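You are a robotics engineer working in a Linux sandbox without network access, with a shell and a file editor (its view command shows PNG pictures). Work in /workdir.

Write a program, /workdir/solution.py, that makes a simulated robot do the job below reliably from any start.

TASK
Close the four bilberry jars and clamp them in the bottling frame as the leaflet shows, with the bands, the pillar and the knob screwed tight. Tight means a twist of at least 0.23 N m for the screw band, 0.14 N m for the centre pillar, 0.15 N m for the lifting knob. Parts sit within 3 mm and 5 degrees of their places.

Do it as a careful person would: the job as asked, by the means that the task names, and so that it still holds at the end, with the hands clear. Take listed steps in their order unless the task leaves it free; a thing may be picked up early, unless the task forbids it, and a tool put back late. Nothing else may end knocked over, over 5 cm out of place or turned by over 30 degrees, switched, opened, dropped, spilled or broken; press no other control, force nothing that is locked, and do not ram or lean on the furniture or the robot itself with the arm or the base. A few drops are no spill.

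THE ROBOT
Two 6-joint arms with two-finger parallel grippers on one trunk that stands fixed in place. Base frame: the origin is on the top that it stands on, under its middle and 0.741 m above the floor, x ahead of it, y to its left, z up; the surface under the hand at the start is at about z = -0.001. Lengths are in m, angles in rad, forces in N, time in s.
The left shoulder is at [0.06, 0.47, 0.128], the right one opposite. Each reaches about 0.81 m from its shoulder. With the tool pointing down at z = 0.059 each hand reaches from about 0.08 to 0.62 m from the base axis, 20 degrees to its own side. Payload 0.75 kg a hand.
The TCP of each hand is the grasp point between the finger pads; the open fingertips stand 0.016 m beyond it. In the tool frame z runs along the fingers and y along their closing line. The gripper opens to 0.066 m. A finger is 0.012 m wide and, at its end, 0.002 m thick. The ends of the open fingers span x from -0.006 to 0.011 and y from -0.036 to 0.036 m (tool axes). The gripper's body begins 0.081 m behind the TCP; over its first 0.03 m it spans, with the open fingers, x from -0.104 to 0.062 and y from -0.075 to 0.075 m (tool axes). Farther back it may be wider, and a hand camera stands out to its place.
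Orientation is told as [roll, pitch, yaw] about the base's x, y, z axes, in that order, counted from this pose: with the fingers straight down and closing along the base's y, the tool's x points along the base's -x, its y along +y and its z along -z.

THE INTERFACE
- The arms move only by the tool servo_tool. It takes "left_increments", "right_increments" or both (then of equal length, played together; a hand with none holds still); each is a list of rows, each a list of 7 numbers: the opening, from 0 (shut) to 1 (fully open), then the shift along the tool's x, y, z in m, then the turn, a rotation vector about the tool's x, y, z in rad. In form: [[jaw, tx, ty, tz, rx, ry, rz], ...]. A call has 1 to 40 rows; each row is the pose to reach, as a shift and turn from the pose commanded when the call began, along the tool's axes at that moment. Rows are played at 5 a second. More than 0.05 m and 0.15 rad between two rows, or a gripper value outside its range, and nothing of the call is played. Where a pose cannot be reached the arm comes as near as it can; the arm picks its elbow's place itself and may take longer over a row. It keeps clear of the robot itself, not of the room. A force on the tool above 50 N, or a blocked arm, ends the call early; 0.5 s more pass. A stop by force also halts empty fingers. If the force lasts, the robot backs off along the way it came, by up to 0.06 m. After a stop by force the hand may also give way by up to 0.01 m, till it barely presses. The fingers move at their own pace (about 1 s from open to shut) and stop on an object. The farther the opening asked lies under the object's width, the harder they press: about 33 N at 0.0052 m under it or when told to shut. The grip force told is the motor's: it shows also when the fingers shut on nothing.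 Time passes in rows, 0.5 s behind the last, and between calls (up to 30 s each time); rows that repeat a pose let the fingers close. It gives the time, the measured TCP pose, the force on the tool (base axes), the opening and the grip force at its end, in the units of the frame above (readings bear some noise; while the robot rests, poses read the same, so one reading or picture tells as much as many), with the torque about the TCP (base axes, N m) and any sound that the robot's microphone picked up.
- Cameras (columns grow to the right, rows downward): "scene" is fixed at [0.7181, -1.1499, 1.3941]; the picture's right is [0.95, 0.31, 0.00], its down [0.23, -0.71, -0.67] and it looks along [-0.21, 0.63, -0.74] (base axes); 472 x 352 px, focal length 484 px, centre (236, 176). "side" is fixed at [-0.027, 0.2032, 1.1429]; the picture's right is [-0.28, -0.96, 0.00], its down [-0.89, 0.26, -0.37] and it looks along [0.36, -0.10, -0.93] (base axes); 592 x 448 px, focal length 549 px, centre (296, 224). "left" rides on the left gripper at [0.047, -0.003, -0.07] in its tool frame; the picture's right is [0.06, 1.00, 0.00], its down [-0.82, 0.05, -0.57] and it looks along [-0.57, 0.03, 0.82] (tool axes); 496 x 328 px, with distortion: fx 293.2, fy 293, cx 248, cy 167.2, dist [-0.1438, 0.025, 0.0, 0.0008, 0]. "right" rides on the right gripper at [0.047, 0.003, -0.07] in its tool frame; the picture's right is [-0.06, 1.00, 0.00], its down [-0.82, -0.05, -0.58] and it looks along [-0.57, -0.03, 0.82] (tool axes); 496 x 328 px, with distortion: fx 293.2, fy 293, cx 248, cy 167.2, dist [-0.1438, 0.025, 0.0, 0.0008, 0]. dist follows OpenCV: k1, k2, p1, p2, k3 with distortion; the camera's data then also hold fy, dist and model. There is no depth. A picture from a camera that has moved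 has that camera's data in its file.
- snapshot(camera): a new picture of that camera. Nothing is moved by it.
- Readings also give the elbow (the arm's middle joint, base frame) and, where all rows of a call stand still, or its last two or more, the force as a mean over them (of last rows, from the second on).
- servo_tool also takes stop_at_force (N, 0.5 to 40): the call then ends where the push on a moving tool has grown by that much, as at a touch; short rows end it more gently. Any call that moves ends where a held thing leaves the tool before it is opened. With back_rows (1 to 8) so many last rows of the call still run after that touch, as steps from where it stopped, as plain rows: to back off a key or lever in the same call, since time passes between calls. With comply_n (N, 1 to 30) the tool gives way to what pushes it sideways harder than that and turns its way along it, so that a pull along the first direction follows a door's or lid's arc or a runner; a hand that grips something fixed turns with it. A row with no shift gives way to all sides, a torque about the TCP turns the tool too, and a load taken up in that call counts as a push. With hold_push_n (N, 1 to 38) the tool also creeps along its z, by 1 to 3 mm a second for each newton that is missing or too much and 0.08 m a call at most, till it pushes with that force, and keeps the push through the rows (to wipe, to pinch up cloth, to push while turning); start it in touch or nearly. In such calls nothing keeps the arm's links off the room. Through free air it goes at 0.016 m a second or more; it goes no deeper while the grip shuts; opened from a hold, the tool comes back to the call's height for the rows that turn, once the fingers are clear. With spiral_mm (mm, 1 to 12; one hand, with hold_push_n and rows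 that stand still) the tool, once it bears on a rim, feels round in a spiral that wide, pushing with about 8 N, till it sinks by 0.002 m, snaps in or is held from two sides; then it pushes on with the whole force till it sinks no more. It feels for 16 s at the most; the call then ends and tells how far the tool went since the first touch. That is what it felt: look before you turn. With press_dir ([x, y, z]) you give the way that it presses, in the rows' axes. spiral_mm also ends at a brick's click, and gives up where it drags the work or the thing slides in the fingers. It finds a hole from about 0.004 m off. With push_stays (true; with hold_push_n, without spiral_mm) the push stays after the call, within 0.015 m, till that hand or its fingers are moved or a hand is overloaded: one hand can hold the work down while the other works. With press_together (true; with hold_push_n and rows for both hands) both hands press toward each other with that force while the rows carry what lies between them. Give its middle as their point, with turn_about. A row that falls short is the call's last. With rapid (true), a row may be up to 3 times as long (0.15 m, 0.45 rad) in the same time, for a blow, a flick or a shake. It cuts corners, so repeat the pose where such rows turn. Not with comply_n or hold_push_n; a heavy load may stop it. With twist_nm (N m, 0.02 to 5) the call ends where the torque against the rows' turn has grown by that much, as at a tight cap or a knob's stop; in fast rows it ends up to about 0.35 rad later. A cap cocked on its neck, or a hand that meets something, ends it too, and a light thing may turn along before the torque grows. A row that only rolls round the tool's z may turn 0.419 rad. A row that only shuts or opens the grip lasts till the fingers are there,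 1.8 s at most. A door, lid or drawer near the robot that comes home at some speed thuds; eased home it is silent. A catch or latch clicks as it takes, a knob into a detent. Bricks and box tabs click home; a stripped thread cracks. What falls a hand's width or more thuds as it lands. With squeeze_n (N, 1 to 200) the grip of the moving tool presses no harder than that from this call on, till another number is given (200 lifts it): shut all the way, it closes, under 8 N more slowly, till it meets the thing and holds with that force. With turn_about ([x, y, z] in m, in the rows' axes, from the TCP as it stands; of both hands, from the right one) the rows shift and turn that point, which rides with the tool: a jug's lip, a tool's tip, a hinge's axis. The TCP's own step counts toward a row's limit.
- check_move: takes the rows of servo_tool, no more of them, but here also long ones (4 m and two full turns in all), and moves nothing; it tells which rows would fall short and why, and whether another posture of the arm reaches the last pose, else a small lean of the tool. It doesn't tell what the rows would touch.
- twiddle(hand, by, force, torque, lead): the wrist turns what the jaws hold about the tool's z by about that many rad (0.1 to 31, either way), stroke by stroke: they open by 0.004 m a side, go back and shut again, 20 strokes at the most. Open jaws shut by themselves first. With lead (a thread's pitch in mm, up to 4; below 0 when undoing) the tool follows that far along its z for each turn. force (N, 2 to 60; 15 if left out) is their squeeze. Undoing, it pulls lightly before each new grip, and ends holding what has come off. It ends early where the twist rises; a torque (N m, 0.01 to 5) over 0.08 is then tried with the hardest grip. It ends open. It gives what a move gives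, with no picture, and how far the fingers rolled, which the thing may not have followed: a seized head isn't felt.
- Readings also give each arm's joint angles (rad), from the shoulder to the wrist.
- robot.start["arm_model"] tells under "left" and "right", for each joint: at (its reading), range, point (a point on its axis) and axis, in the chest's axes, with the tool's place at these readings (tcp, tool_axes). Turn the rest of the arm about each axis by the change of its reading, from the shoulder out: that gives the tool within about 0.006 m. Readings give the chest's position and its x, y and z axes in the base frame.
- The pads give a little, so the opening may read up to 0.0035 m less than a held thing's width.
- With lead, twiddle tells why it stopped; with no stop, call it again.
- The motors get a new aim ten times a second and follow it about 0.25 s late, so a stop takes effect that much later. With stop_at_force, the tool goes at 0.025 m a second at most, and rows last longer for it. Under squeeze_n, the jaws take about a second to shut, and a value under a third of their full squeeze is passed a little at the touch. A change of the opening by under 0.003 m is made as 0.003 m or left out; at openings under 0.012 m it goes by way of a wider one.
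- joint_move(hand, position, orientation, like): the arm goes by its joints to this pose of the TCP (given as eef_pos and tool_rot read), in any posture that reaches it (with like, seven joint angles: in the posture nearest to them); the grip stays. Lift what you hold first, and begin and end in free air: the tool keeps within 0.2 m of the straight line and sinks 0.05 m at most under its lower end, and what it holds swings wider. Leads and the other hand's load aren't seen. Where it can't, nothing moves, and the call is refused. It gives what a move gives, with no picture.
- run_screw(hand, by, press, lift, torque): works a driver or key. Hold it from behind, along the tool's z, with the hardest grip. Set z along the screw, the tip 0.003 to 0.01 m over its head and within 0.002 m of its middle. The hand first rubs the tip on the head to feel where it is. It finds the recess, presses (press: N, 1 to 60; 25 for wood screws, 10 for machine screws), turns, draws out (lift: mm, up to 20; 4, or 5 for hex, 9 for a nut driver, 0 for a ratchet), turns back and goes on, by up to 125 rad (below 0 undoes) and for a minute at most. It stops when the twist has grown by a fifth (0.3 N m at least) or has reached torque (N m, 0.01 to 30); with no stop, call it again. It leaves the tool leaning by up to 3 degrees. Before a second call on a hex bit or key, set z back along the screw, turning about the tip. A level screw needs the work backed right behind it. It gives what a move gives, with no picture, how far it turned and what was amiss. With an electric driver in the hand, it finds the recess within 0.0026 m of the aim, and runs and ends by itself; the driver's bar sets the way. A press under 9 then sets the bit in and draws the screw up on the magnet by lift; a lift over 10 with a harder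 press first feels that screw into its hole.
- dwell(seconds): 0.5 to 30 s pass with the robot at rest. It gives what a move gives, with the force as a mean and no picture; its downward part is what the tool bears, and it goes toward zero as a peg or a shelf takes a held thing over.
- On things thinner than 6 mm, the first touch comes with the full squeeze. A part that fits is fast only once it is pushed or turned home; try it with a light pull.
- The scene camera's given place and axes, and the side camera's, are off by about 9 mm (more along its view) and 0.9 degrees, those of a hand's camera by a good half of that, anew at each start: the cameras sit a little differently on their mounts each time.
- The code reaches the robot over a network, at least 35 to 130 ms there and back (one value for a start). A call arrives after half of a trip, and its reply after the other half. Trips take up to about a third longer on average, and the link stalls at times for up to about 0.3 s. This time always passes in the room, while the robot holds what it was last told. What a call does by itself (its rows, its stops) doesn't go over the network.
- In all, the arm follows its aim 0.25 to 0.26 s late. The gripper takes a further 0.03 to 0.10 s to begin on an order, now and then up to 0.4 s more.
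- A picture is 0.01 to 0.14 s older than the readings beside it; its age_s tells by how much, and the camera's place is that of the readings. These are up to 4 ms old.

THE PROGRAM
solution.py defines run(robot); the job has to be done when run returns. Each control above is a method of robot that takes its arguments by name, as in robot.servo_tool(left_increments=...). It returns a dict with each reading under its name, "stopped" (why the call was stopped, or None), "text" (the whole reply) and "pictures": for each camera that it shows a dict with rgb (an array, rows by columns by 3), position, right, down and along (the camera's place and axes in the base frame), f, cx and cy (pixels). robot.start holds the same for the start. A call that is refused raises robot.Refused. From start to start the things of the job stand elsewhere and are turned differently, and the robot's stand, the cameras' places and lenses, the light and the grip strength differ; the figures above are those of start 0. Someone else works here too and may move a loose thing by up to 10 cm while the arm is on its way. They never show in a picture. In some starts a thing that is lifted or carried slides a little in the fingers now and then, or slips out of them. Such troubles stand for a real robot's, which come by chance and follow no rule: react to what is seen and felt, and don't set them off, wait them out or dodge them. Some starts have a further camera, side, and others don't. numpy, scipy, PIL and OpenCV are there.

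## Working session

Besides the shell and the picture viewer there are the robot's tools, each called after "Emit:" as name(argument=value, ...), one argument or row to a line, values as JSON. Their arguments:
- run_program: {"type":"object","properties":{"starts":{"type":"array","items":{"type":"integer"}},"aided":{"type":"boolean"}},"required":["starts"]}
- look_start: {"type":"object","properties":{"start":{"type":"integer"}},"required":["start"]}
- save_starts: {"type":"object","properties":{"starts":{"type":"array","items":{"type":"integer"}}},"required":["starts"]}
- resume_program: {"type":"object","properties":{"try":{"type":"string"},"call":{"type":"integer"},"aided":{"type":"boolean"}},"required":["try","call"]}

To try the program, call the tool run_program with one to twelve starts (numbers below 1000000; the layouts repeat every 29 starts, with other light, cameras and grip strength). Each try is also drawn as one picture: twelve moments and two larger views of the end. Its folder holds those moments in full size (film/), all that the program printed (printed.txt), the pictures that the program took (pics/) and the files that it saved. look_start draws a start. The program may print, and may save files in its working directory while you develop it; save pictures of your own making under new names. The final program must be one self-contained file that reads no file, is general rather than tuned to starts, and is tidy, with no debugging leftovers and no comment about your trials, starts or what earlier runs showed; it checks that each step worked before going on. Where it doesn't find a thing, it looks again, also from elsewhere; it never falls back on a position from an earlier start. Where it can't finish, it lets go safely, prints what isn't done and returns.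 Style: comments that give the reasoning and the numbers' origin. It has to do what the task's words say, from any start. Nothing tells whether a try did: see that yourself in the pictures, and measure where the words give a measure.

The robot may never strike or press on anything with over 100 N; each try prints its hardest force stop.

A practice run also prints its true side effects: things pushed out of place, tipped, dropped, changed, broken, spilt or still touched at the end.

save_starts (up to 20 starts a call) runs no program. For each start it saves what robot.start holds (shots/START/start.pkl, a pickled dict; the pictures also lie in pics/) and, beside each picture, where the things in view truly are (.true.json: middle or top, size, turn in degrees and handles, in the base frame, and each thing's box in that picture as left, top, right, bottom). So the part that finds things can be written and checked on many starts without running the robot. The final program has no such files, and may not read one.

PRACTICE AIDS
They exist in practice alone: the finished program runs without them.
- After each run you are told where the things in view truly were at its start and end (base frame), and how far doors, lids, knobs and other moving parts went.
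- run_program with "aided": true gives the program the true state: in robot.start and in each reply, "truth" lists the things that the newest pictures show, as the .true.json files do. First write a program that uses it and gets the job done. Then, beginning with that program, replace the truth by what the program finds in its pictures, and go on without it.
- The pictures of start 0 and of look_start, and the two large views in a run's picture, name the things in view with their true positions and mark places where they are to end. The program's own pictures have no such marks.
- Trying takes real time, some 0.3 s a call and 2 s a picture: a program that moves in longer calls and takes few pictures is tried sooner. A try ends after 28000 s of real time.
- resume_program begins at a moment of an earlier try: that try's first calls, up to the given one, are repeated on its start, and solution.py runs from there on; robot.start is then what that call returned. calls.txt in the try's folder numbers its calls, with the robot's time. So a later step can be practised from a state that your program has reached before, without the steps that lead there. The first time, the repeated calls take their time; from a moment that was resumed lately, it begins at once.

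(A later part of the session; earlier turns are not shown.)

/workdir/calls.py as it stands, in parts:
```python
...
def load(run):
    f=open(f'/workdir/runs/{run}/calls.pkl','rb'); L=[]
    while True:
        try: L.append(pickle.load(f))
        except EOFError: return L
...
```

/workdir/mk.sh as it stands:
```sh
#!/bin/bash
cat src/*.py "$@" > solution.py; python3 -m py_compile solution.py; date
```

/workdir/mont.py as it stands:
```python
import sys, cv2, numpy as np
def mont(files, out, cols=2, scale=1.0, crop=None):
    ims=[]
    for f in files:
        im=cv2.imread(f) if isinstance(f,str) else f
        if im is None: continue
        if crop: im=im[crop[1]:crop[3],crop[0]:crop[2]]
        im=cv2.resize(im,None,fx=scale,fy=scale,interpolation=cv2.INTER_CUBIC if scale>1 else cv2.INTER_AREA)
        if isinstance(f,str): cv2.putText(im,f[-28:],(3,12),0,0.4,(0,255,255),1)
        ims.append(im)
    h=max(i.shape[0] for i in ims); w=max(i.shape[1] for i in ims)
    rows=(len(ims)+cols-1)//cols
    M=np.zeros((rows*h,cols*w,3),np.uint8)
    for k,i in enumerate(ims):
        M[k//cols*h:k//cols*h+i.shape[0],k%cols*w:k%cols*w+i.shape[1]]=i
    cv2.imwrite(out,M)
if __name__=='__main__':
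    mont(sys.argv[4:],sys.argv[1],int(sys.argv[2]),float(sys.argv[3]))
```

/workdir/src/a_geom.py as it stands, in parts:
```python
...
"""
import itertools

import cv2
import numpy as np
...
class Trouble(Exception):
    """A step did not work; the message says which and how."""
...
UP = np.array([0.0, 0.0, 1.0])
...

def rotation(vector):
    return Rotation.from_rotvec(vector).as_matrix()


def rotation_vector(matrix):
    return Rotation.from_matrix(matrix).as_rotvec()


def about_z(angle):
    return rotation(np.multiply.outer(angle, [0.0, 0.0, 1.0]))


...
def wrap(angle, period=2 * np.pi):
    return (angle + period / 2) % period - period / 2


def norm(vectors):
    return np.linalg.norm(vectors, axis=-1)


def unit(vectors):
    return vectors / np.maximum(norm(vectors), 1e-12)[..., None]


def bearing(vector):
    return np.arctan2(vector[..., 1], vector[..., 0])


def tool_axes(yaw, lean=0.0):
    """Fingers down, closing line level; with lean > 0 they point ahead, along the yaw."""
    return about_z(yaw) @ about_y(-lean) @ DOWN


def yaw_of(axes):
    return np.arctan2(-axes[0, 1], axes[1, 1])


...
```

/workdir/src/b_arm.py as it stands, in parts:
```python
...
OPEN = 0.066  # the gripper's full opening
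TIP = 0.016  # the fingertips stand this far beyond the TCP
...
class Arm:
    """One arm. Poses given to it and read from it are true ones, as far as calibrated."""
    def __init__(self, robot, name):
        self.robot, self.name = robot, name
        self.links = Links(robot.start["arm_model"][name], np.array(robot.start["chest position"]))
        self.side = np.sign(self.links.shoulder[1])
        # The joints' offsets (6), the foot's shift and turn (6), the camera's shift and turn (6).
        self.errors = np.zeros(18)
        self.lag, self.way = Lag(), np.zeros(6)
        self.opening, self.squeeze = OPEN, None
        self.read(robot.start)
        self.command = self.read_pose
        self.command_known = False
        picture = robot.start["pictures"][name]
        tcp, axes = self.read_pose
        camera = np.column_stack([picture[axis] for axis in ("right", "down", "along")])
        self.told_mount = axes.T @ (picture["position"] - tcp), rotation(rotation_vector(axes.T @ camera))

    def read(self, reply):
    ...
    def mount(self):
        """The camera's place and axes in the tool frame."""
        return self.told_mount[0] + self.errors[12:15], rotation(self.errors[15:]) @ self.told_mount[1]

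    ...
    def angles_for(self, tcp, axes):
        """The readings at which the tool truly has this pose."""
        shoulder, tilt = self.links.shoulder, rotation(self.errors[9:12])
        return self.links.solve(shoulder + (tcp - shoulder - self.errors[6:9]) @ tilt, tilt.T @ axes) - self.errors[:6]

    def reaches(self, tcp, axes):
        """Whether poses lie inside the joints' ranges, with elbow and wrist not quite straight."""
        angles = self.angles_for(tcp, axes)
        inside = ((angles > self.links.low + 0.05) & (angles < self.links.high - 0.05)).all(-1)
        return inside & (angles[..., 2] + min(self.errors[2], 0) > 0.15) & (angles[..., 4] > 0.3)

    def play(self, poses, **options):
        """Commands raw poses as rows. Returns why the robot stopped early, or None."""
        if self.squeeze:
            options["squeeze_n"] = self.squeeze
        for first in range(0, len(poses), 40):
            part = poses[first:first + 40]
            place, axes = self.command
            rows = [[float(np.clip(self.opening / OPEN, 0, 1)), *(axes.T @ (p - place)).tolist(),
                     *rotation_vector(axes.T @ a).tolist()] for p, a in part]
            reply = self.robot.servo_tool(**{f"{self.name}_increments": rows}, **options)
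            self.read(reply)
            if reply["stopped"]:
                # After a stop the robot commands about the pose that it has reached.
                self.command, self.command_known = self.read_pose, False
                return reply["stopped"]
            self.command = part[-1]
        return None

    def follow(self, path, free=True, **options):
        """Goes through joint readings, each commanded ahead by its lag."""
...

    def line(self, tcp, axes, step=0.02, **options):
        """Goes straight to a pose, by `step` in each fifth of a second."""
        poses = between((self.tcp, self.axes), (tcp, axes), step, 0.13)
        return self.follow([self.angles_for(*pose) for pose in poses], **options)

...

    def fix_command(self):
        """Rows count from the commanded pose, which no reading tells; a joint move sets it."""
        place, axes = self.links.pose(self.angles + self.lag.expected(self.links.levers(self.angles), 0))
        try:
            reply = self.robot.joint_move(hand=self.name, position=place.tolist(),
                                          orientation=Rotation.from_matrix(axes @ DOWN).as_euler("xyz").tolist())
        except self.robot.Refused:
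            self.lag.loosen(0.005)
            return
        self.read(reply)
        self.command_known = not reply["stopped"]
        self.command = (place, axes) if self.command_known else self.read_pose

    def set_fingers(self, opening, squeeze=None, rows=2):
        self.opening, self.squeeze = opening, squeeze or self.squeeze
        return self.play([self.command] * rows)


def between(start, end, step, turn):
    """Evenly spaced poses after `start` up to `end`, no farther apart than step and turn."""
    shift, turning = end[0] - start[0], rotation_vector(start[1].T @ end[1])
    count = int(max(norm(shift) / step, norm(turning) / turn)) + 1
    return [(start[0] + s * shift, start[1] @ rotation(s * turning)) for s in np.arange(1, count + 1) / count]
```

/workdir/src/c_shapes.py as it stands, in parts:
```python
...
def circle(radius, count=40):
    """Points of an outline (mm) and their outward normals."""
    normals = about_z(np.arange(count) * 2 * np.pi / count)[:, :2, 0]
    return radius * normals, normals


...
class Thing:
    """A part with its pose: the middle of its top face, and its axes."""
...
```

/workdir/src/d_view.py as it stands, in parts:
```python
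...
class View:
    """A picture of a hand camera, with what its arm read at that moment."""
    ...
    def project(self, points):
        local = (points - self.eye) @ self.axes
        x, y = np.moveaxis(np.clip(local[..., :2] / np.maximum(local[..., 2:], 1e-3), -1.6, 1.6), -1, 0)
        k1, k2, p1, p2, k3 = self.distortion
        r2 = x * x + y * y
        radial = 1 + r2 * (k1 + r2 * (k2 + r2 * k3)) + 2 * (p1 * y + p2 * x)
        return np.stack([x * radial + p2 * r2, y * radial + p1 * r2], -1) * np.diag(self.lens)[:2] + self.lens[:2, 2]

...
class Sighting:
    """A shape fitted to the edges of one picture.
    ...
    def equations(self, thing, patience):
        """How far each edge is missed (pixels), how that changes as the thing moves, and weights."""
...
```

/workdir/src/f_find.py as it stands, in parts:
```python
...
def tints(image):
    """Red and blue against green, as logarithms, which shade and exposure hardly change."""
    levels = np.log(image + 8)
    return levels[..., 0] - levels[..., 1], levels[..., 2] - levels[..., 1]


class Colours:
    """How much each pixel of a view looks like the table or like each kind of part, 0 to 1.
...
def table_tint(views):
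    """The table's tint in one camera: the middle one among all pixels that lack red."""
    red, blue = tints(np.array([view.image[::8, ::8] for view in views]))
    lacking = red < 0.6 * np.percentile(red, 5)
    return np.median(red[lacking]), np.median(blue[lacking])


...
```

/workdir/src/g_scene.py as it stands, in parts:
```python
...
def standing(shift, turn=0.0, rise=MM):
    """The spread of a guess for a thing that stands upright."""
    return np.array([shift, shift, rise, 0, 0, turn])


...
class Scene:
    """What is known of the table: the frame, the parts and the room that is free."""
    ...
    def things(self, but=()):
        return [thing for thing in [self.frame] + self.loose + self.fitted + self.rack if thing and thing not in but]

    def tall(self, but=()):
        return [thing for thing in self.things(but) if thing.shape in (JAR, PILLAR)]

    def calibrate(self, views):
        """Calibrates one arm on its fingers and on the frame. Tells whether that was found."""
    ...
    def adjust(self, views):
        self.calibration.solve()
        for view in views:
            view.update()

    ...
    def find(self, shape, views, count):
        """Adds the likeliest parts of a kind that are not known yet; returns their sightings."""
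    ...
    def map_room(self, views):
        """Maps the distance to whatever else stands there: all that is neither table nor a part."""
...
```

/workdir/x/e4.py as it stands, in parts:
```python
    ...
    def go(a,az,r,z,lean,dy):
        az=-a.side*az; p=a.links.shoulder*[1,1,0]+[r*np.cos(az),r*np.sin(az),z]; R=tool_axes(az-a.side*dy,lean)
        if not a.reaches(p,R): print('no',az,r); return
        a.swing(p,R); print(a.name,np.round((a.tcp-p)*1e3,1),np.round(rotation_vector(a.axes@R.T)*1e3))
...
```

```bash
cd /workdir && python3 - <<'E'
import re
s=open('src/a_geom.py').read()
s=s.replace('''def rotation(vector):
    return Rotation.from_rotvec(vector).as_matrix()
''','''def rotation(vector):
    return Rotation.from_rotvec(np.reshape(vector, (-1, 3))).as_matrix().reshape(np.shape(vector) + (3,))
''')
s=s.replace("import itertools\n","import itertools\nfrom collections import namedtuple\n")
open('src/a_geom.py','w').write(s)
s=open('src/b_arm.py').read()
s=s.replace('''    def play(self, poses''','''    def within_reach(self, tcp, axes, elbow=0.3):
        """The place drawn toward the shoulder, as far as it takes to keep the elbow this bent."""
        upper, fore, hand = self.links.lengths
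        wrist = tcp - hand * axes[..., 2] - self.links.shoulder - self.errors[6:9]
        most = np.sqrt(upper**2 + fore**2 + 2 * upper * fore * np.cos(elbow) - wrist[..., 2] ** 2)
        return tcp - unit(wrist * [1, 1, 0]) * np.maximum(norm(wrist[..., :2]) - most, 0)[..., None]

    def polar_pose(self, inward, radius, height, lean=0.0, turn=0.0):
        """A pose told from the shoulder; its angles count toward the other arm."""
        angle = -self.side * inward
        place = self.links.shoulder * [1, 1, 0] + [radius * np.cos(angle), radius * np.sin(angle), height]
        return place, tool_axes(angle - self.side * turn, lean)

    def play(self, poses''')
a=s.index('    def line(self'); b=s.index('    def fix_command')
s=s[:a]+'''    def go(self, poses, **options):
        return self.follow([self.angles_for(*pose) for pose in poses], **options)

    def line(self, tcp, axes, step=0.02, **options):
        """Goes straight to a pose, by `step` in each fifth of a second."""
        return self.go(between((self.tcp, self.axes), (tcp, axes), step, 0.13), **options)

    def arc(self, start, end):
        """The way between two poses round the shoulder, on which no joint passes its end."""
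        places, axes = (np.array(pair) for pair in zip(start, end))
        angles, offsets = self.angles_for(places, axes), places - self.links.shoulder
        polar = np.column_stack([bearing(offsets), norm(offsets[:, :2]), offsets[:, 2]])
        yaws = angles[:, 0] - angles[:, 5]
        tilts = about_z(-yaws) @ axes
        tilting = rotation_vector(tilts[1] @ tilts[0].T)
        length = norm((polar[1] - polar[0]) * [polar[:, 1].max(), 1, 1])
        count = int(max(length / 0.035, (abs(yaws[1] - yaws[0]) + norm(tilting)) / 0.13)) + 1
        poses = []
        for share in np.arange(1, count + 1) / count:
            angle, radius, height = polar[0] + share * (polar[1] - polar[0])
            place = self.links.shoulder + [radius * np.cos(angle), radius * np.sin(angle), height]
            poses.append((place, about_z(yaws[0] + share * (yaws[1] - yaws[0])) @ rotation(share * tilting) @ tilts[0]))
        return poses

'''+s[b:]
open('src/b_arm.py','w').write(s)
E
cat > src/h_plan.py <<'E'
# ----------------------------------------------------------------------------------------
# Planning grips and ways
# ----------------------------------------------------------------------------------------

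# How deep under a part's top the fingertips take it, its width there, and the squeeze.
Grip = namedtuple("Grip", "depth width squeeze")
GRIPS = {JAR: Grip(0.011, 0.044, 30), RING: Grip(0.0045, 0.047, 2), DISC: Grip(0.0045, 0.046, 10),
         BAND: Grip(0.014, 0.052, 20), PILLAR: Grip(0.016, 0.022, 30), PLATE: Grip(0.015, 0.0276, 33),
         KNOB: Grip(0.013, 0.038, 20)}
PADS = np.array([0.003, 0, TIP])  # midway between the fingertips, in the tool frame
# Points on the open hand: the fingers' tips, middles and roots, the camera, the body's underside.
HAND = np.array([(x, side * y, z) for side in (1, -1)
                 for xs, y, z in [((-6, 11), 36, 16), ((-14, 15), 49, -15), ((-22, 22), 62, -48), ((47, 60), 20, -68)]
                 for x in xs]
                + [(x, y, -81) for x in np.linspace(-104, 62, 7) for y in np.linspace(-75, 75, 6)]) * MM
POLE = 0.03  # the radius of the post in the robot's middle
CRUISE = 0.21  # the TCP's height on long ways: a carried jar then clears the others by 4 cm
YAWS = np.arange(24) * np.pi / 12
LEANS = np.array([0, 0.1, 0.2, 0.3, 0.4, 0.5, 0.6])

Leg = namedtuple("Leg", "cost arm take put target")  # take and put are the tool's axes


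def grip_place(part, axes):
    """The TCP's place for gripping a part with these tool axes."""
    return part.top - GRIPS[part.shape].depth * part.axes[:, 2] - axes @ PADS


def crowding(scene, tcp, axes, but=()):
    """A cost for each pose that grows as the hand comes nearer than 25 mm to anything."""
    points = tcp[..., None, :] + HAND @ np.swapaxes(axes, -1, -2)
    cells = np.moveaxis((points - GRID[0, 0])[..., :2] / CELL, -1, 0)
    # The leaflet's stand, the one tall thing near the work, leans back by a quarter.
    gaps = [ndimage.map_coordinates(scene.room, cells, order=1, mode="nearest") + 0.25 * points[..., 2],
            norm(points[..., :2]) - POLE - 0.02]
    gaps += [np.maximum(thing.gap(points), points[..., 2] - thing.top[2] - thing.shape.above)
             for thing in scene.things(but)]
    return ((np.clip(0.025 - np.min(gaps, -1), 0, 0.04) / 0.012) ** 4).sum(0)


def grip_costs(scene, arm, part, axes, but, rise=0.01):
    """How awkward it is to hold a part at its place with each of these axes, and to lift it."""
    tcp = grip_place(part, axes)
    lifted, high = tcp + (rise + 0.04) * UP, tcp + (scene.table + CRUISE - tcp[..., 2:]) * UP
    possible = (arm.reaches(tcp, axes) & arm.reaches(arm.within_reach(high, axes), axes)
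                & (norm(arm.within_reach(tcp + rise * UP, axes) - tcp - rise * UP) < 1e-6))
    angles = arm.angles_for(tcp, axes)
    cost = (crowding(scene, tcp, axes, but) + norm(arm.within_reach(lifted, axes, 0.5) - lifted) / 0.01
            + (np.arccos(-axes[..., 2, 2].clip(-1, 1)) / 0.3) ** 2 + (angles[..., 3] / 0.4) ** 2 + (angles[..., 5] / 2.2) ** 2)
    return np.where(possible, cost, np.inf)


def best_leg(scene, arm, part, target):
    """The easiest way for one arm to carry a part to a target."""
    takes = tool_axes(YAWS, LEANS[:, None])
    puts, allowed = takes, np.ones((len(YAWS), len(YAWS)), bool)
    if part.shape is JAR:  # its sides have to come parallel to the pocket's
        puts = about_z(yaw_of(target.axes) - yaw_of(part.axes)) @ takes
        allowed = abs(wrap(YAWS - YAWS[:, None], np.pi / 2)) < 0.01
    if part.shape is PILLAR:  # it is taken by two of its flats
        takes = about_z(yaw_of(part.axes) + np.pi / 2) @ takes
        allowed &= abs(wrap(YAWS[:, None], np.pi / 3)) < 0.01
    costs = (grip_costs(scene, arm, part, takes, [part])[:, :, None] + np.where(allowed, 0, np.inf)
             + grip_costs(scene, arm, target, puts, [part], 0.03)[:, None, :])
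    lean, take, put = np.unravel_index(costs.argmin(), costs.shape)
    return Leg(costs.min(), arm, takes[lean, take], puts[lean, put], target)


def route(scene, arm, tcp, axes):
    """Up, round the shoulder and down; where something is in the way, nearer to the shoulder."""
    def raised(place, tool):
        return arm.within_reach(place + max(scene.table + CRUISE - place[2], 0) * UP, tool), tool

    def tucked(place, tool, radius):
        offset = (place - arm.links.shoulder) * [1, 1, 0]
        return place - unit(offset) * max(norm(offset) - radius, 0), tool

    def upright(place, tool, start, end):
        heights = np.linspace(start, end, int(abs(end - start) / 0.025) + 2)[1:]
        return [(arm.within_reach(np.array([*place[:2], height]), tool), tool) for height in heights]

    first, last = raised(arm.tcp, arm.axes), raised(tcp, axes)
    ways = []
    for radius in (1, 0.45, 0.38, 0.3, 0.22):
        stops = [first, tucked(*first, radius), tucked(*last, radius), last] if radius < 1 else [first, last]
        way = [(arm.within_reach(*pose), pose[1]) for pair in itertools.pairwise(stops) for pose in arm.arc(*pair)]
        places, tools = (np.array(column) for column in zip(*way))
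        ways.append((crowding(scene, places, tools).max() + 100 * (~arm.reaches(places, tools)).any() - radius, way))
    return (upright(arm.tcp, arm.axes, arm.tcp[2], first[0][2]) + min(ways, key=lambda entry: entry[0])[1]
            + upright(tcp, axes, last[0][2], tcp[2]))


E
cat > src/i_job.py <<'E'
# ----------------------------------------------------------------------------------------
# The job
# ----------------------------------------------------------------------------------------

# Poses as Arm.polar_pose takes them. The first looks sweep the table; the last five go round
# the frame with the wrist turned ever farther, which tells the joints' offsets apart.
PARKED = (0.0, 0.2, 0.3, -0.1)
SWEEP = [(inward, 0.2, 0.3, -0.15) for inward in (-0.7, -0.2, 0.3, 0.8, 1.3, 1.85)]
ROUND = [(1.15, 0.38, 0.26, 0, 1.0), (1.0, 0.42, 0.26, 0, 0.2), (0.9, 0.42, 0.26, 0.1, -0.6),
         (0.9, 0.42, 0.26, 0, -1.4), (1.0, 0.42, 0.24, -0.1, -2.3)]


class Job:
    def __init__(self, robot):
        self.robot = robot
        self.arms = [Arm(robot, "left"), Arm(robot, "right")]
        self.scene = Scene(self.arms)
        self.tints = {}
        self.busy = None  # the arm that is not parked

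    def look(self, arm):
        reply = self.robot.snapshot(camera=arm.name)
        return View(arm, reply["pictures"][arm.name])

    def travel(self, arm, tcp, axes):
        if self.busy not in (arm, None):
            self.park()
        self.busy = arm
        if not arm.command_known and arm.tcp[2] > 0.12:
            arm.fix_command()
        if self.scene.room is None:
            return arm.go(arm.arc((arm.tcp, arm.axes), (tcp, axes)))
        return arm.go(route(self.scene, arm, tcp, axes))

    def park(self):
        if self.busy:
            self.travel(self.busy, *self.busy.polar_pose(*PARKED))
        self.busy = None

    def survey(self):
        scene, views = self.scene, []
        self.busy = self.arms[1]
        for arm in self.arms:
            own = []
            for pose in SWEEP + ROUND:
                self.travel(arm, *arm.polar_pose(*pose))
                own.append(self.look(arm))
            self.tints[arm] = table_tint(own)
            for view in own:
                view.colours = Colours(view, self.tints[arm])
            if not scene.calibrate(own):
                raise Trouble("the bottling frame was not found")
            views += own
        scene.adjust(views)
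        for shape, count in PARTS.items():
            scene.calibration.evidence += scene.find(shape, views, count)
            scene.adjust(views)
        scene.rack = [Thing(RACK, [*ring.top[:2], scene.table + RACK.height]) for ring in scene.loose if ring.shape is RING]
        scene.map_room(views)
        scene.calibration.evidence = []

    def take(self, arm, part, axes):
        scene, grip = self.scene, GRIPS[part.shape]
        arm.opening = OPEN
        tcp, sight = grip_place(part, axes), axes @ (PADS - arm.mount()[0])
        self.travel(arm, tcp + sight * max(scene.table + 0.135 - tcp[2], 0.05) / sight[2], axes)
        for spread, height in ((0.005, grip.depth + 0.012), (0.002, 0.004)):
            seen = Sighting(self.look(arm), part, standing(spread, 0.05 * bool(part.shape.sides)), scene.tall([part]))
            show('take', seen)
            if seen.support < 0.5:
                raise Trouble("lost")
            part.top, part.axes = seen.thing.top, seen.thing.axes
            tcp = grip_place(part, axes)
            if spread > 0.003:
                over = arm.within_reach(np.array([*tcp[:2], arm.tcp[2]]), axes)
                arm.go(between((arm.tcp, arm.axes), (over, axes), 0.025, 0.13) + between((over, axes), (tcp + height * UP, axes), 0.02, 0.13))
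            else:
                arm.line(tcp + height * UP, axes, 0.008)
            log('  at', (arm.tcp - tcp - height * UP) @ axes * 1e3)
        arm.line(tcp, axes)
        log('  at', (arm.tcp - tcp) @ axes * 1e3, arm.force)
        arm.set_fingers(0, grip.squeeze)
        log('  shut', (arm.tcp - tcp) @ axes * 1e3, arm.force, arm.width, arm.grip)
        arm.held = Thing(part.shape, (part.top - arm.tcp) @ arm.axes * [1, 0, 1], arm.axes.T @ part.axes)
        scene.loose.remove(part)


E
cat > x/dev.py <<'E'
# ---- dev logging ----
import pickle as _pk, os as _os, traceback as _tb
np.set_printoptions(precision=2,suppress=True,linewidth=200)
_LOG=open('log.txt','w'); _R=[None]; _N=[0]
def log(*a):
    print('%3d'%(_R[0].n if _R[0] else 0),*['%.4g'%x if isinstance(x,(float,np.floating)) else x for x in a],file=_LOG); _LOG.flush()
def show(txt,s):
    _os.makedirs('seen',exist_ok=True); v=s.view; t=s.thing; _N[0]+=1
    log('SEE',_N[0],txt,t.shape.name,'sup %.2f seen %.2f'%(s.support,s.seen),'d',(t.top-s.guess.top)@v.tool*1e3,rotation_vector(t.axes@s.guess.axes.T)@v.tool*1e3)
    P=v.project(t.at(s.points)); ok=np.ones(len(P),bool)
    if hasattr(s,'planes') and len(s.planes)==len(P): ok=(abs(s.equations(t,1)[0])<.9)&(s.clear>.25)
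    im=cv2.resize(np.clip(v.image[...,::-1],0,255).astype('u1'),None,fx=2,fy=2,interpolation=cv2.INTER_CUBIC)
    for p,o in zip(P,ok): cv2.circle(im,tuple(int(x) for x in np.round(16*(2*p+.5))),20,(0,255,0) if o else (0,0,255),-1,cv2.LINE_AA,4)
    cv2.imwrite('seen/%03d.jpg'%_N[0],im[::-1,::-1])
    with open('seen/all.pkl','ab') as f: _pk.dump(dict(i=_N[0],call=_R[0].n,txt=txt,arm=v.arm.name,errors=v.arm.errors,angles=v.angles,read_pose=v.read_pose,width=v.width,shape=t.shape.name,top=t.top,axes=t.axes,gtop=s.guess.top,gaxes=s.guess.axes,support=s.support,seen=s.seen,others=[(o.shape.name,o.top,o.axes) for o in s.others]),f)
def truth(txt='',near=None,r=.03):
    for t in _R[0].last.get('truth') or []:
        if near is None or norm(np.array(t['centre'][:2])-near[:2])<r: log('   TRUE',txt,t['name'],t['centre'],t['foot_top_z'],'yaw',t['yaw'],'tilt',t['tilt'],t['size'])
class Rec:
    def __init__(s,robot):
        s._r=robot; s.start=robot.start; s.Refused=robot.Refused; s.f=open('calls.pkl','wb'); s.n=0; s.last=robot.start; _pk.dump(('start',{},robot.start),s.f); _R[0]=s
    def __getattr__(s,k):
        def f(**kw):
            s.n+=1
            try: r=getattr(s._r,k)(**kw)
            except s.Refused as e:
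                _pk.dump((k,kw,{'refused':str(e)}),s.f); s.f.flush(); log('REFUSED',k,e); raise
            _pk.dump((k,kw,r),s.f); s.f.flush(); s.last=r
            ex=[l for l in r['text'].split('\n') if not l.startswith(('left_','right_','chest','time','taken','truth')) and 'joints allow' not in l]
            if ex or r['stopped']: log('   [%s]'%k,*ex,'| stopped=%s'%r['stopped'] if r['stopped'] else '')
            return r
        return f
_SHAPES={s.name:s for s in (FRAME,JAR,RING,DISC,BAND,PILLAR,PLATE,KNOB,RACK)}
class _P(_pk.Pickler):
    def persistent_id(s,o):
        if isinstance(o,Rec): return 'robot'
        if isinstance(o,Shape): return o.name
        if isinstance(o,type) and globals().get(o.__name__) is o: return 'class '+o.__name__
class _U(_pk.Unpickler):
    def persistent_load(s,p): return _R[0] if p=='robot' else globals()[p[6:]] if p.startswith('class ') else _SHAPES[p]
def save(job):
    with open('job%d.pkl'%_R[0].n,'wb') as f: _P(f).dump(job)
    log('SAVED')
def restore(robot,run,call):
    Rec(robot).n=call
    return _U(open('/workdir/runs/%s/job%d.pkl'%(run,call),'rb')).load()
E
cat > x/e5.py <<'E'
def run(robot):
    job=Job(Rec(robot)); job.survey(); save(job); S=job.scene
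    for k in range(1):
        T=Thing(JAR,S.frame.at([.056,.056,.053]),S.frame.axes)
        legs=[(best_leg(S,a,p,T),p) for a in job.arms for p in S.loose if p.shape is JAR]
        leg,p=min(legs,key=lambda l:l[0].cost); log([l[0].cost for l in legs]); a=leg.arm
        job.take(a,p,leg.take); truth()
        job.travel(a,grip_place(T,leg.put)+.05*UP,leg.put); log(a.width,a.grip,a.force)
        v=job.look(a); truth()
        h=Thing(JAR,v.tcp+v.tool@a.held.top,v.tool@a.held.axes)
        s=Sighting(v,h,[.002,.0005,.0015,.01,.04,.03],axes=v.tool); show('held',s)
        show('frame',Sighting(v,S.frame,[.003,.003,.001,.003,.003,.01],[s.thing]))
        save(job)
E
./mk.sh x/dev.py x/e5.py
```

```text
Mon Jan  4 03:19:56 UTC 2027
```

Emit:
run_program(
  starts=[1],
  aided=true,
)

```text
start 1: the program ran to its end; ended at 92 s after 58 calls; force stops 0; side effects: none; picture: runs/009_start1/film.png
truly, at the start (base frame, m): bottling frame middle [0.236, 0.095, 0.018], turned -171.0 degrees; bilberry jar middle [0.396, 0.354, 0.036], turned -115.0 degrees; sealing ring middle [0.233, -0.083, 0.021], turned -97.0 degrees; glass disc middle [0.119, -0.07, 0.001], turned 112.0 degrees; bilberry jar middle [0.195, 0.328, 0.036], turned 53.0 degrees; sealing ring middle [0.306, -0.092, 0.021], turned -97.0 degrees; glass disc middle [0.213, -0.21, 0.001], turned -129.0 degrees; bilberry jar middle [0.509, 0.389, 0.036], turned 122.0 degrees; sealing ring middle [0.38, -0.1, 0.021], turned -97.0 degrees; glass disc middle [0.482, -0.021, 0.001], turned -20.0 degrees; bilberry jar middle [0.429, 0.221, 0.036], turned 69.0 degrees; sealing ring middle [0.453, -0.109, 0.021], turned -97.0 degrees; glass disc middle [0.399, -0.357, 0.001], turned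 -169.0 degrees; keeper plate middle [0.522, 0.566, 0.006], turned -168.0 degrees; screw band middle [0.321, -0.183, 0.005], turned -98.0 degrees; screw band middle [0.249, -0.342, 0.005], turned -133.0 degrees
truly, at the end (base frame, m): bottling frame middle [0.236, 0.095, 0.018], turned -171.0 degrees; bilberry jar middle [0.394, 0.357, 0.036], turned -116.0 degrees; sealing ring middle [0.233, -0.083, 0.021], turned -97.0 degrees; glass disc middle [0.119, -0.07, 0.001], turned 112.0 degrees; bilberry jar middle [0.195, 0.328, 0.036], turned 53.0 degrees; sealing ring middle [0.306, -0.092, 0.021], turned -97.0 degrees; glass disc middle [0.213, -0.21, 0.001], turned -129.0 degrees; bilberry jar middle [0.509, 0.389, 0.036], turned 122.0 degrees; sealing ring middle [0.38, -0.1, 0.021], turned -97.0 degrees; glass disc middle [0.482, -0.021, 0.001], turned -20.0 degrees; bilberry jar middle [0.429, 0.221, 0.036], turned 69.0 degrees; sealing ring middle [0.453, -0.109, 0.021], turned -97.0 degrees; glass disc middle [0.399, -0.357, 0.001], turned -169.0 degrees; keeper plate middle [0.522, 0.566, 0.006], turned -168.0 degrees; screw band middle [0.321, -0.183, 0.005], turned -98.0 degrees; screw band middle [0.249, -0.342, 0.005], turned -133.0 degrees
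```

```bash
cd /workdir
grep -v "TRUE.*\(ring\|disc\|band\|plate\)" runs/009_start1/log.txt | cut -c1-220; python3 mont.py tmp/a.png 2 0.8 runs/009_start1/seen/*.jpg
```

```text
 48 cand jar [0.19 0.33 0.08] 0.7186 0.7265 5
 48 cand jar [0.42 0.22 0.08] 0.4434 0.7329 4
 48 cand jar [0.39 0.36 0.08] 0.3852 0.7853 4
 48 cand jar [ 0.55 -0.56  0.08] 0.3795 0 0
 48 cand jar [ 0.51 -0.55  0.08] 0.3549 0 0
 48 cand jar [0.5  0.39 0.08] 0.3154 0.6776 5
 48 cand jar [0.46 0.35 0.08] 0.3111 0 0
 48 cand jar [ 0.53 -0.49  0.08] 0.306 0 0
 48 cand sealing ring [ 0.46 -0.11  0.  ] 0.589 0.4858 2
 48 cand sealing ring [ 0.38 -0.1   0.  ] 0.477 0.7149 4
 48 cand sealing ring [ 0.22 -0.08  0.  ] 0.4592 0.5786 4
 48 cand sealing ring [ 0.3  -0.09  0.  ] 0.4246 0.5223 3
 48 cand sealing ring [-0.18 -0.16  0.  ] 0.4014 0 0
 48 cand sealing ring [ 0.32 -0.66  0.  ] 0.3818 0 0
 48 cand sealing ring [-0.14  0.14  0.  ] 0.3389 0 0
 48 cand sealing ring [-0.13  0.22  0.  ] 0.3336 0 0
 48 cand sealing ring [-0.11  0.33  0.  ] 0.3267 0 0
 48 cand sealing ring [-0.19 -0.24  0.  ] 0.321 0 0
 48 cand sealing ring [ 0.23 -0.63  0.  ] 0.3126 0 0
 48 cand sealing ring [ 0.42 -0.11  0.  ] 0.2885 0 0
 48 cand sealing ring [ 0.45 -0.11  0.02] 0.7777 0.7086 4
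 48 cand sealing ring [ 0.3  -0.09  0.02] 0.7698 0.8342 5
 48 cand sealing ring [ 0.23 -0.08  0.02] 0.7572 0.7528 5
 48 cand sealing ring [ 0.37 -0.1   0.02] 0.7491 0.9225 5
 48 cand sealing ring [-0.17 -0.25  0.02] 0.5234 0 0
 48 cand sealing ring [-0.18 -0.32  0.02] 0.4245 0 0
 48 cand sealing ring [ 0.31 -0.65  0.02] 0.3464 0 0
 48 cand sealing ring [-0.16 -0.15  0.02] 0.3303 0 0
 48 cand sealing ring [-0.11  0.33  0.02] 0.2728 0 0
 48 cand sealing ring [ 0.58 -0.5   0.02] 0.2604 0 0
 48 cand sealing ring [-0.11  0.3   0.02] 0.26 0 0
 48 cand sealing ring [ 0.69 -0.34  0.02] 0.2523 0.339 0
 48 cand glass disc [ 0.21 -0.21  0.01] 0.9746 0.6679 5
 48 cand glass disc [ 0.39 -0.36  0.01] 0.9745 0.7001 4
 48 cand glass disc [ 0.11 -0.07  0.01] 0.9681 0.6114 5
 48 cand glass disc [ 0.48 -0.02  0.01] 0.9679 0.7937 5
 48 cand glass disc [ 0.14 -0.56  0.01] 0.5122 0 0
 48 cand glass disc [-0.13 -0.37  0.01] 0.4363 0 0
 48 cand glass disc [0.14 0.56 0.01] 0.4238 0 0
 48 cand glass disc [ 0.57 -0.42  0.01] 0.3273 0 0
 48 cand glass disc [0.66 0.62 0.01] 0.255 0 0
 48 cand glass disc [0.17 0.47 0.01] 0.2485 0 0
 48 cand glass disc [ 0.55 -0.55  0.01] 0.2483 0 0
 48 cand screw band [ 0.5  -0.36  0.01] 0.9317 0.926 4
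 48 cand screw band [ 0.24 -0.34  0.01] 0.9179 0.9487 5
 48 cand screw band [ 0.31 -0.18  0.01] 0.9098 0.962 5
 48 cand screw band [ 0.44 -0.22  0.01] 0.9001 0.9386 5
 48 cand screw band [0.   0.81 0.01] 0.4178 0 0
 48 cand screw band [ 0.68 -0.4   0.01] 0.3884 0 0
 48 cand screw band [ 0.63 -0.41  0.01] 0.3812 0 0
 48 cand screw band [-0.01  0.73  0.01] 0.287 0 0
 48 cand screw band [0.66 0.73 0.01] 0.2706 0 0
 48 cand screw band [0.5  0.77 0.01] 0.2418 0 0
 48 cand screw band [-0.07  0.33  0.01] 0.235 0 0
 48 cand screw band [0.3  0.77 0.01] 0.234 0 0
 48 cand centre pillar [0.46 0.13 0.06] 0.9078 0.7566 5
 48 cand centre pillar [0.14 0.57 0.06] 0.7679 0 0
 48 cand centre pillar [0.72 0.45 0.06] 0.6913 0 0
 48 cand centre pillar [-0.1  -0.37  0.06] 0.6609 0 0
 48 cand centre pillar [0.16 0.43 0.06] 0.6409 0 0
 48 cand centre pillar [0.17 0.78 0.06] 0.6299 0 0
 48 cand centre pillar [-0.01  0.77  0.06] 0.6116 0 0
 48 cand centre pillar [-0.02  0.73  0.06] 0.5969 0 0
 48 cand centre pillar [0.12 0.8  0.06] 0.5959 0 0
 48 cand centre pillar [ 0.52 -0.54  0.06] 0.5928 0 0
 48 cand centre pillar [ 0.15 -0.37  0.06] 0.5642 0.4325 0
 48 cand keeper plate [0.51 0.57 0.02] 0.8475 0.844 1
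 48 cand keeper plate [ 0.55 -0.73  0.02] 0.4539 0 0
 48 cand keeper plate [ 0.61 -0.09  0.02] 0.4461 0 0
 48 cand keeper plate [0.57 0.83 0.02] 0.4277 0 0
 48 cand keeper plate [0.65 0.2  0.02] 0.3804 0 0
 48 cand keeper plate [0.05 0.9  0.02] 0.3452 0 0
 48 cand keeper plate [0.31 0.86 0.02] 0.3408 0 0
 48 cand keeper plate [0.73 0.63 0.02] 0.3387 0 0
 48 cand keeper plate [0.84 0.32 0.02] 0.3058 0 0
 48 cand keeper plate [-0.14  0.33  0.02] 0.2203 0 0
 48 cand keeper plate [ 0.78 -0.29  0.02] 0.2108 0 0
 48 cand lifting knob [0.51 0.25 0.02] 0.7988 0.8641 5
 48 cand lifting knob [ 0.15 -0.49  0.02] 0.6007 0 0
 48 cand lifting knob [ 0.03 -0.36  0.02] 0.5347 0 0
 48 cand lifting knob [ 0.15 -0.43  0.02] 0.4437 0 0
 48 cand lifting knob [-0.04  0.39  0.02] 0.4103 0 0
 48 cand lifting knob [-0.02  0.    0.02] 0.3725 0 0
 48 cand lifting knob [0.13 0.5  0.02] 0.3434 0 0
 48 cand lifting knob [0.13 0.41 0.02] 0.3356 0 0
 48 cand lifting knob [0.15 0.47 0.02] 0.3314 0 0
 48 SAVED
 48 [np.float64(0.04559124992550613), np.float64(0.01583800128700159), np.float64(0.04665437156160434), np.float64(0.020311668978755686), np.float64(inf), np.float64(inf), np.float64(inf), np.float64(inf)]
 51 SEE 1 take jar sup 0.74 seen 1.00 d [0.34 0.49 0.46] [-0.04  0.05 18.13]
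 52   at [-0.33  3.02 -0.96]
 53 SEE 2 take jar sup 0.82 seen 1.00 d [-0.04  0.12 -0.11] [ -0.04  -0.02 -11.39]
 54   at [-1.35  1.68  0.64]
 55   at [-0.84  0.55  0.22] [ 1.4 -0.6  3.9]
 56   shut [ 0.12 -0.07  2.42] [ 1.8 -0.4  5.5] 0.0446 22.7
 56    TRUE  bottling frame [0.236, 0.095, 0.018] [-0.005, 0.041] yaw -171 tilt 0 [0.2, 0.2, 0.046]
 56    TRUE  bilberry jar [0.396, 0.354, 0.036] [-0.005, 0.076] yaw -115 tilt 0 [0.052, 0.052, 0.081]
 56    TRUE  bilberry jar [0.195, 0.328, 0.036] [-0.005, 0.076] yaw 53 tilt 0 [0.052, 0.052, 0.081]
 56    TRUE  bilberry jar [0.509, 0.389, 0.036] [-0.005, 0.076] yaw 122 tilt 0 [0.052, 0.052, 0.081]
 56    TRUE  bilberry jar [0.429, 0.221, 0.036] [-0.005, 0.076] yaw 69 tilt 0 [0.052, 0.052, 0.081]
 57    [servo_tool] stopped in row 5 (left hand): the held thing left the tool; the commanded pose is now the measured one | stopped=stopped in row 5 (left hand): the held thing left the tool; the commanded pose is now t
 57 0 18.3 [ 1.9 -0.4  1.1]
 58    TRUE  bottling frame [0.236, 0.095, 0.018] [-0.005, 0.041] yaw -171 tilt 0 [0.2, 0.2, 0.046]
 58    TRUE  bilberry jar [0.394, 0.357, 0.036] [-0.005, 0.076] yaw -116 tilt 0 [0.052, 0.052, 0.081]
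 58    TRUE  bilberry jar [0.195, 0.328, 0.036] [-0.005, 0.076] yaw 53 tilt 0 [0.052, 0.052, 0.081]
 58    TRUE  bilberry jar [0.509, 0.389, 0.036] [-0.005, 0.076] yaw 122 tilt 0 [0.052, 0.052, 0.081]
 58    TRUE  bilberry jar [0.429, 0.221, 0.036] [-0.005, 0.076] yaw 69 tilt 0 [0.052, 0.052, 0.081]
 58 SEE 3 held jar sup 0.22 seen 0.69 d [4.38 0.61 1.01] [-10.05  51.77  25.44]
 58 SEE 4 frame bottling frame sup 0.00 seen 0.01 d [0. 0. 0.] [0. 0. 0.]
 58 SAVED
```

View /workdir/tmp/a.png

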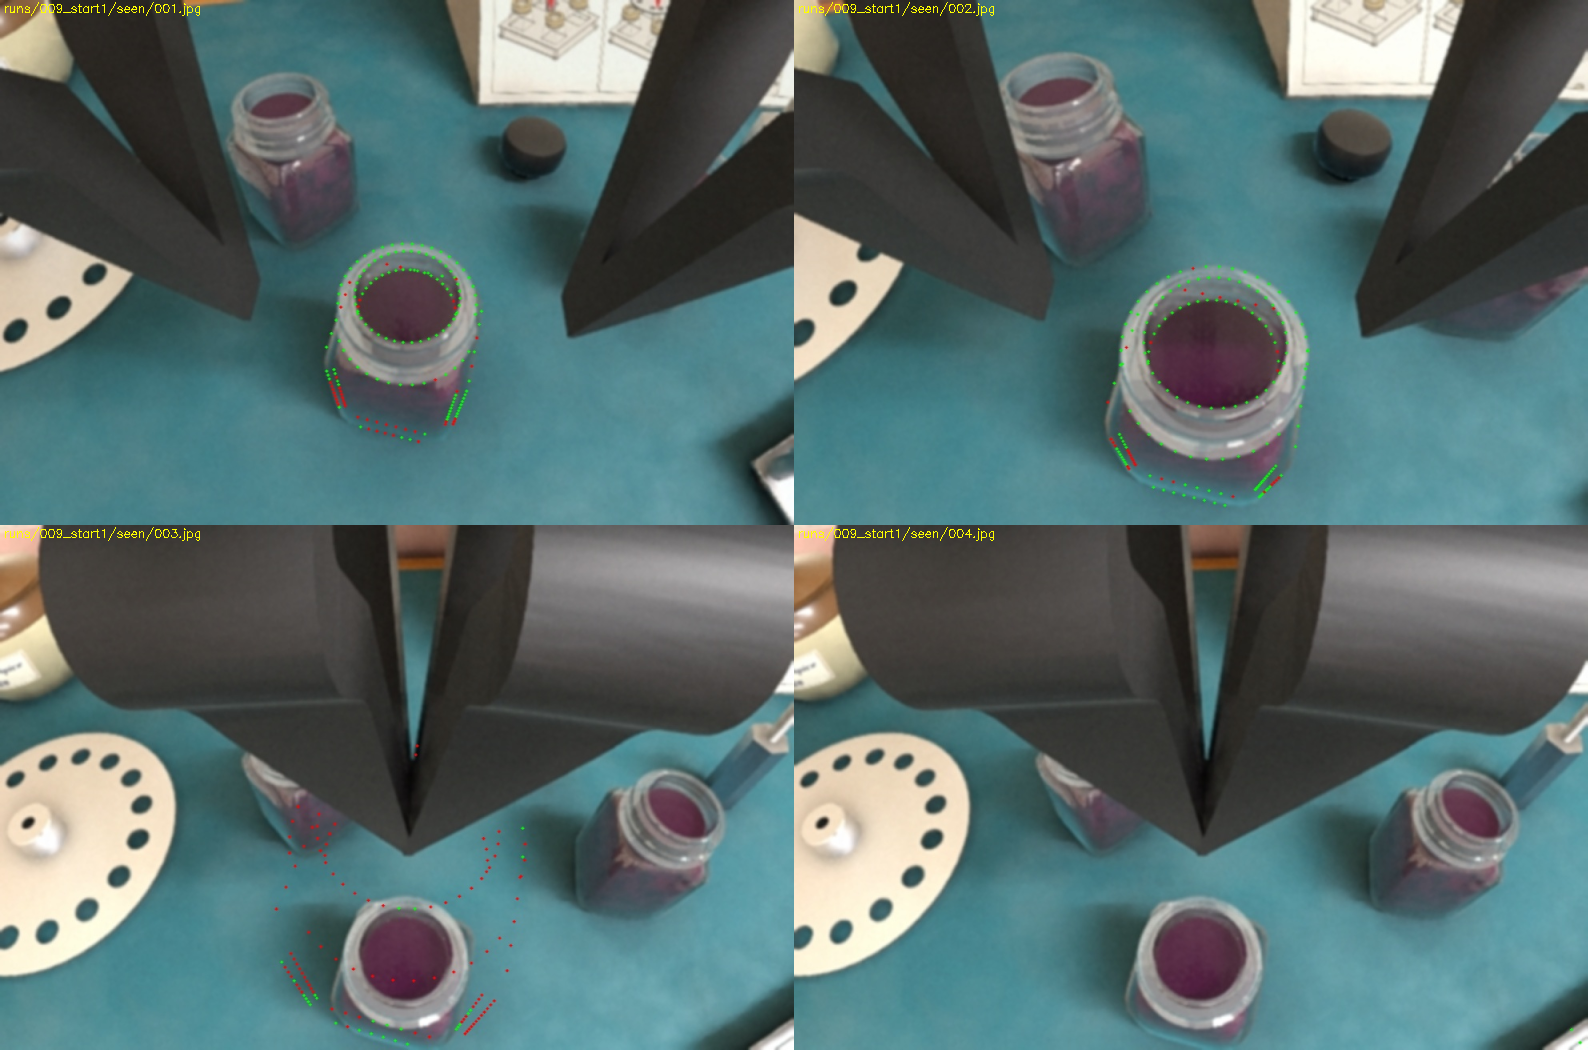

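```bash
cd /workdir && sed -i "/log('cand'/d" src/g_scene.py && cat > x/e5.py <<'E'
def run(robot):
    job=Job(Rec(robot)); job.survey(); save(job); S=job.scene
    for k in range(3):
        T=Thing(JAR,S.frame.at([.056,.056,.053]),S.frame.axes)
        legs=[(best_leg(S,a,p,T),p) for a in job.arms for p in S.loose if p.shape is JAR]
        leg,p=min(legs,key=lambda l:l[0].cost); a=leg.arm
        GRIPS[JAR]=Grip([.011,.011,.02][k],.044,[30,200,200][k])
        job.take(a,p,leg.take); truth('',p.top); t0=a.tcp
        a.set_fingers(0,rows=3); log('wait',(a.tcp-t0)*1e3,a.width,a.grip,a.force)
        for h in (.005,.012,.02,.03,.05,.07):
            st=a.line(t0+h*UP,leg.take,.008); log(h,(a.tcp-t0)*1e3,a.width,a.grip,a.force)
            if st: break
        v=job.look(a); truth('',p.top)
        if not st:
            h=Thing(JAR,v.tcp+v.tool@a.held.top,v.tool@a.held.axes)
            s=Sighting(v,h,[.002,.0005,.0015,.01,.04,.03],axes=v.tool); show('held',s)
            a.line(t0,leg.take,.008)
        a.set_fingers(OPEN); S.loose.append(p)
E
./mk.sh x/dev.py x/e5.py
```

```text
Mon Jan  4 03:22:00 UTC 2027
```

Emit:
run_program(
  starts=[1,2,5],
  aided=true,
)

```text
start 1: the program ran to its end; ended at 143 s after 100 calls; force stops 0; side effects: none; picture: runs/010_start1/film.png
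truly, at the start (base frame, m): bottling frame middle [0.236, 0.095, 0.018], turned -171.0 degrees; bilberry jar middle [0.396, 0.354, 0.036], turned -115.0 degrees; sealing ring middle [0.233, -0.083, 0.021], turned -97.0 degrees; glass disc middle [0.119, -0.07, 0.001], turned 112.0 degrees; bilberry jar middle [0.195, 0.328, 0.036], turned 53.0 degrees; sealing ring middle [0.306, -0.092, 0.021], turned -97.0 degrees; glass disc middle [0.213, -0.21, 0.001], turned -129.0 degrees; bilberry jar middle [0.509, 0.389, 0.036], turned 122.0 degrees; sealing ring middle [0.38, -0.1, 0.021], turned -97.0 degrees; glass disc middle [0.482, -0.021, 0.001], turned -20.0 degrees; bilberry jar middle [0.429, 0.221, 0.036], turned 69.0 degrees; sealing ring middle [0.453, -0.109, 0.021], turned -97.0 degrees; glass disc middle [0.399, -0.357, 0.001], turned -169.0 degrees; keeper plate middle [0.522, 0.566, 0.006], turned -168.0 degrees; screw band middle [0.321, -0.183, 0.005], turned -98.0 degrees; screw band middle [0.249, -0.342, 0.005], turned -133.0 degrees
truly, at the end (base frame, m): bottling frame middle [0.236, 0.095, 0.018], turned -171.0 degrees; bilberry jar middle [0.402, 0.353, 0.036], turned -116.0 degrees; sealing ring middle [0.233, -0.083, 0.021], turned -97.0 degrees; glass disc middle [0.119, -0.07, 0.001], turned 112.0 degrees; bilberry jar middle [0.195, 0.328, 0.036], turned 53.0 degrees; sealing ring middle [0.306, -0.092, 0.021], turned -97.0 degrees; glass disc middle [0.213, -0.21, 0.001], turned -129.0 degrees; bilberry jar middle [0.509, 0.389, 0.036], turned 122.0 degrees; sealing ring middle [0.38, -0.1, 0.021], turned -97.0 degrees; glass disc middle [0.482, -0.021, 0.001], turned -20.0 degrees; bilberry jar middle [0.429, 0.221, 0.036],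 turned 69.0 degrees; sealing ring middle [0.453, -0.109, 0.021], turned -97.0 degrees; glass disc middle [0.399, -0.357, 0.001], turned -169.0 degrees; keeper plate middle [0.522, 0.566, 0.006], turned -168.0 degrees; screw band middle [0.321, -0.183, 0.005], turned -98.0 degrees; screw band middle [0.249, -0.342, 0.005], turned -133.0 degrees

start 2: the program crashed; ended at 134 s after 85 calls; force stops 0; side effects: none; picture: runs/010_start2/film.png
truly, at the start (base frame, m): bottling frame middle [0.362, -0.022, 0.014], turned -75.0 degrees; bilberry jar middle [0.137, 0.062, 0.031], turned 15.0 degrees; sealing ring middle [0.324, -0.185, 0.017], turned -81.0 degrees; glass disc middle [0.223, -0.193, -0.003], turned -38.0 degrees; bilberry jar middle [0.421, 0.236, 0.031], turned 3.0 degrees; sealing ring middle [0.397, -0.174, 0.017], turned -81.0 degrees; glass disc middle [0.519, 0.018, -0.003], turned -141.0 degrees; bilberry jar middle [0.131, 0.181, 0.031], turned 29.0 degrees; sealing ring middle [0.47, -0.163, 0.017], turned -81.0 degrees; glass disc middle [0.149, -0.081, -0.003], turned 21.0 degrees; bilberry jar middle [0.263, 0.189, 0.031], turned 161.0 degrees; sealing ring middle [0.543, -0.151, 0.017], turned -81.0 degrees; glass disc middle [0.328, -0.292, -0.003], turned -149.0 degrees; keeper plate middle [0.26, 0.434, 0.002], turned 109.0 degrees; screw band middle [0.581, -0.427, 0.001], turned 65.0 degrees; screw band middle [0.482, -0.476, 0.001], turned -90.0 degrees
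truly, at the end (base frame, m): bottling frame middle [0.362, -0.022, 0.014], turned -75.0 degrees; bilberry jar middle [0.139, -0.01, 0.031], turned 15.0 degrees; sealing ring middle [0.324, -0.185, 0.017], turned -81.0 degrees; glass disc middle [0.223, -0.193, -0.003], turned -38.0 degrees; bilberry jar middle [0.421, 0.236, 0.031], turned 3.0 degrees; sealing ring middle [0.397, -0.174, 0.017], turned -81.0 degrees; glass disc middle [0.519, 0.018, -0.003], turned -141.0 degrees; bilberry jar middle [0.131, 0.181, 0.031], turned 29.0 degrees; sealing ring middle [0.47, -0.163, 0.017], turned -81.0 degrees; glass disc middle [0.149, -0.081, -0.003], turned 21.0 degrees; bilberry jar middle [0.266, 0.19, 0.031], turned 160.0 degrees; sealing ring middle [0.543, -0.151, 0.017], turned -81.0 degrees; glass disc middle [0.328, -0.292, -0.003], turned -149.0 degrees; keeper plate middle [0.26, 0.434, 0.002], turned 109.0 degrees; screw band middle [0.581, -0.427, 0.001], turned 65.0 degrees; screw band middle [0.482, -0.476, 0.001], turned -90.0 degrees
Traceback (most recent call last):
  File "solution.py", line 1147, in run
    job.take(a,p,leg.take); truth('',p.top); t0=a.tcp
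    ~~~~~~~~^^^^^^^^^^^^^^
  File "solution.py", line 1077, in take
    raise Trouble("lost")
<run_path>.Trouble: lost

start 5: the program ran to its end; ended at 147 s after 99 calls; force stops 0; side effects: none; picture: runs/010_start5/film.png
truly, at the start (base frame, m): bottling frame middle [0.293, 0.127, 0.015], turned -95.0 degrees; bilberry jar middle [0.117, 0.165, 0.033], turned 148.0 degrees; sealing ring middle [0.221, -0.027, 0.018], turned -93.0 degrees; glass disc middle [0.522, -0.206, -0.002], turned 57.0 degrees; bilberry jar middle [0.334, 0.405, 0.033], turned 160.0 degrees; sealing ring middle [0.295, -0.031, 0.018], turned -93.0 degrees; glass disc middle [0.265, -0.114, -0.002], turned 140.0 degrees; bilberry jar middle [0.131, -0.06, 0.033], turned 126.0 degrees; sealing ring middle [0.369, -0.035, 0.018], turned -93.0 degrees; glass disc middle [0.332, -0.339, -0.002], turned 1.0 degrees; bilberry jar middle [0.404, 0.321, 0.033], turned 90.0 degrees; sealing ring middle [0.443, -0.039, 0.018], turned -93.0 degrees; glass disc middle [0.278, -0.249, -0.002], turned -2.0 degrees; keeper plate middle [0.321, 0.606, 0.003], turned -132.0 degrees; screw band middle [0.45, -0.335, 0.002], turned -58.0 degrees; screw band middle [0.158, -0.187, 0.002], turned -45.0 degrees
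truly, at the end (base frame, m): bottling frame middle [0.293, 0.127, 0.015], turned -95.0 degrees; bilberry jar middle [0.145, 0.213, 0.018], turned 125.0 degrees; sealing ring middle [0.221, -0.027, 0.018], turned -93.0 degrees; glass disc middle [0.522, -0.206, -0.002], turned 57.0 degrees; bilberry jar middle [0.334, 0.405, 0.033], turned 160.0 degrees; sealing ring middle [0.295, -0.031, 0.018], turned -93.0 degrees; glass disc middle [0.265, -0.114, -0.002], turned 140.0 degrees; bilberry jar middle [0.131, -0.06, 0.033], turned 126.0 degrees; sealing ring middle [0.369, -0.035, 0.018], turned -93.0 degrees; glass disc middle [0.332, -0.339, -0.002], turned 1.0 degrees; bilberry jar middle [0.404, 0.321, 0.033], turned 90.0 degrees; sealing ring middle [0.443, -0.039, 0.018], turned -93.0 degrees; glass disc middle [0.278, -0.249, -0.002], turned -2.0 degrees; keeper plate middle [0.321, 0.606, 0.003], turned -132.0 degrees; screw band middle [0.45, -0.335, 0.002], turned -58.0 degrees; screw band middle [0.158, -0.187, 0.002], turned -45.0 degrees
```

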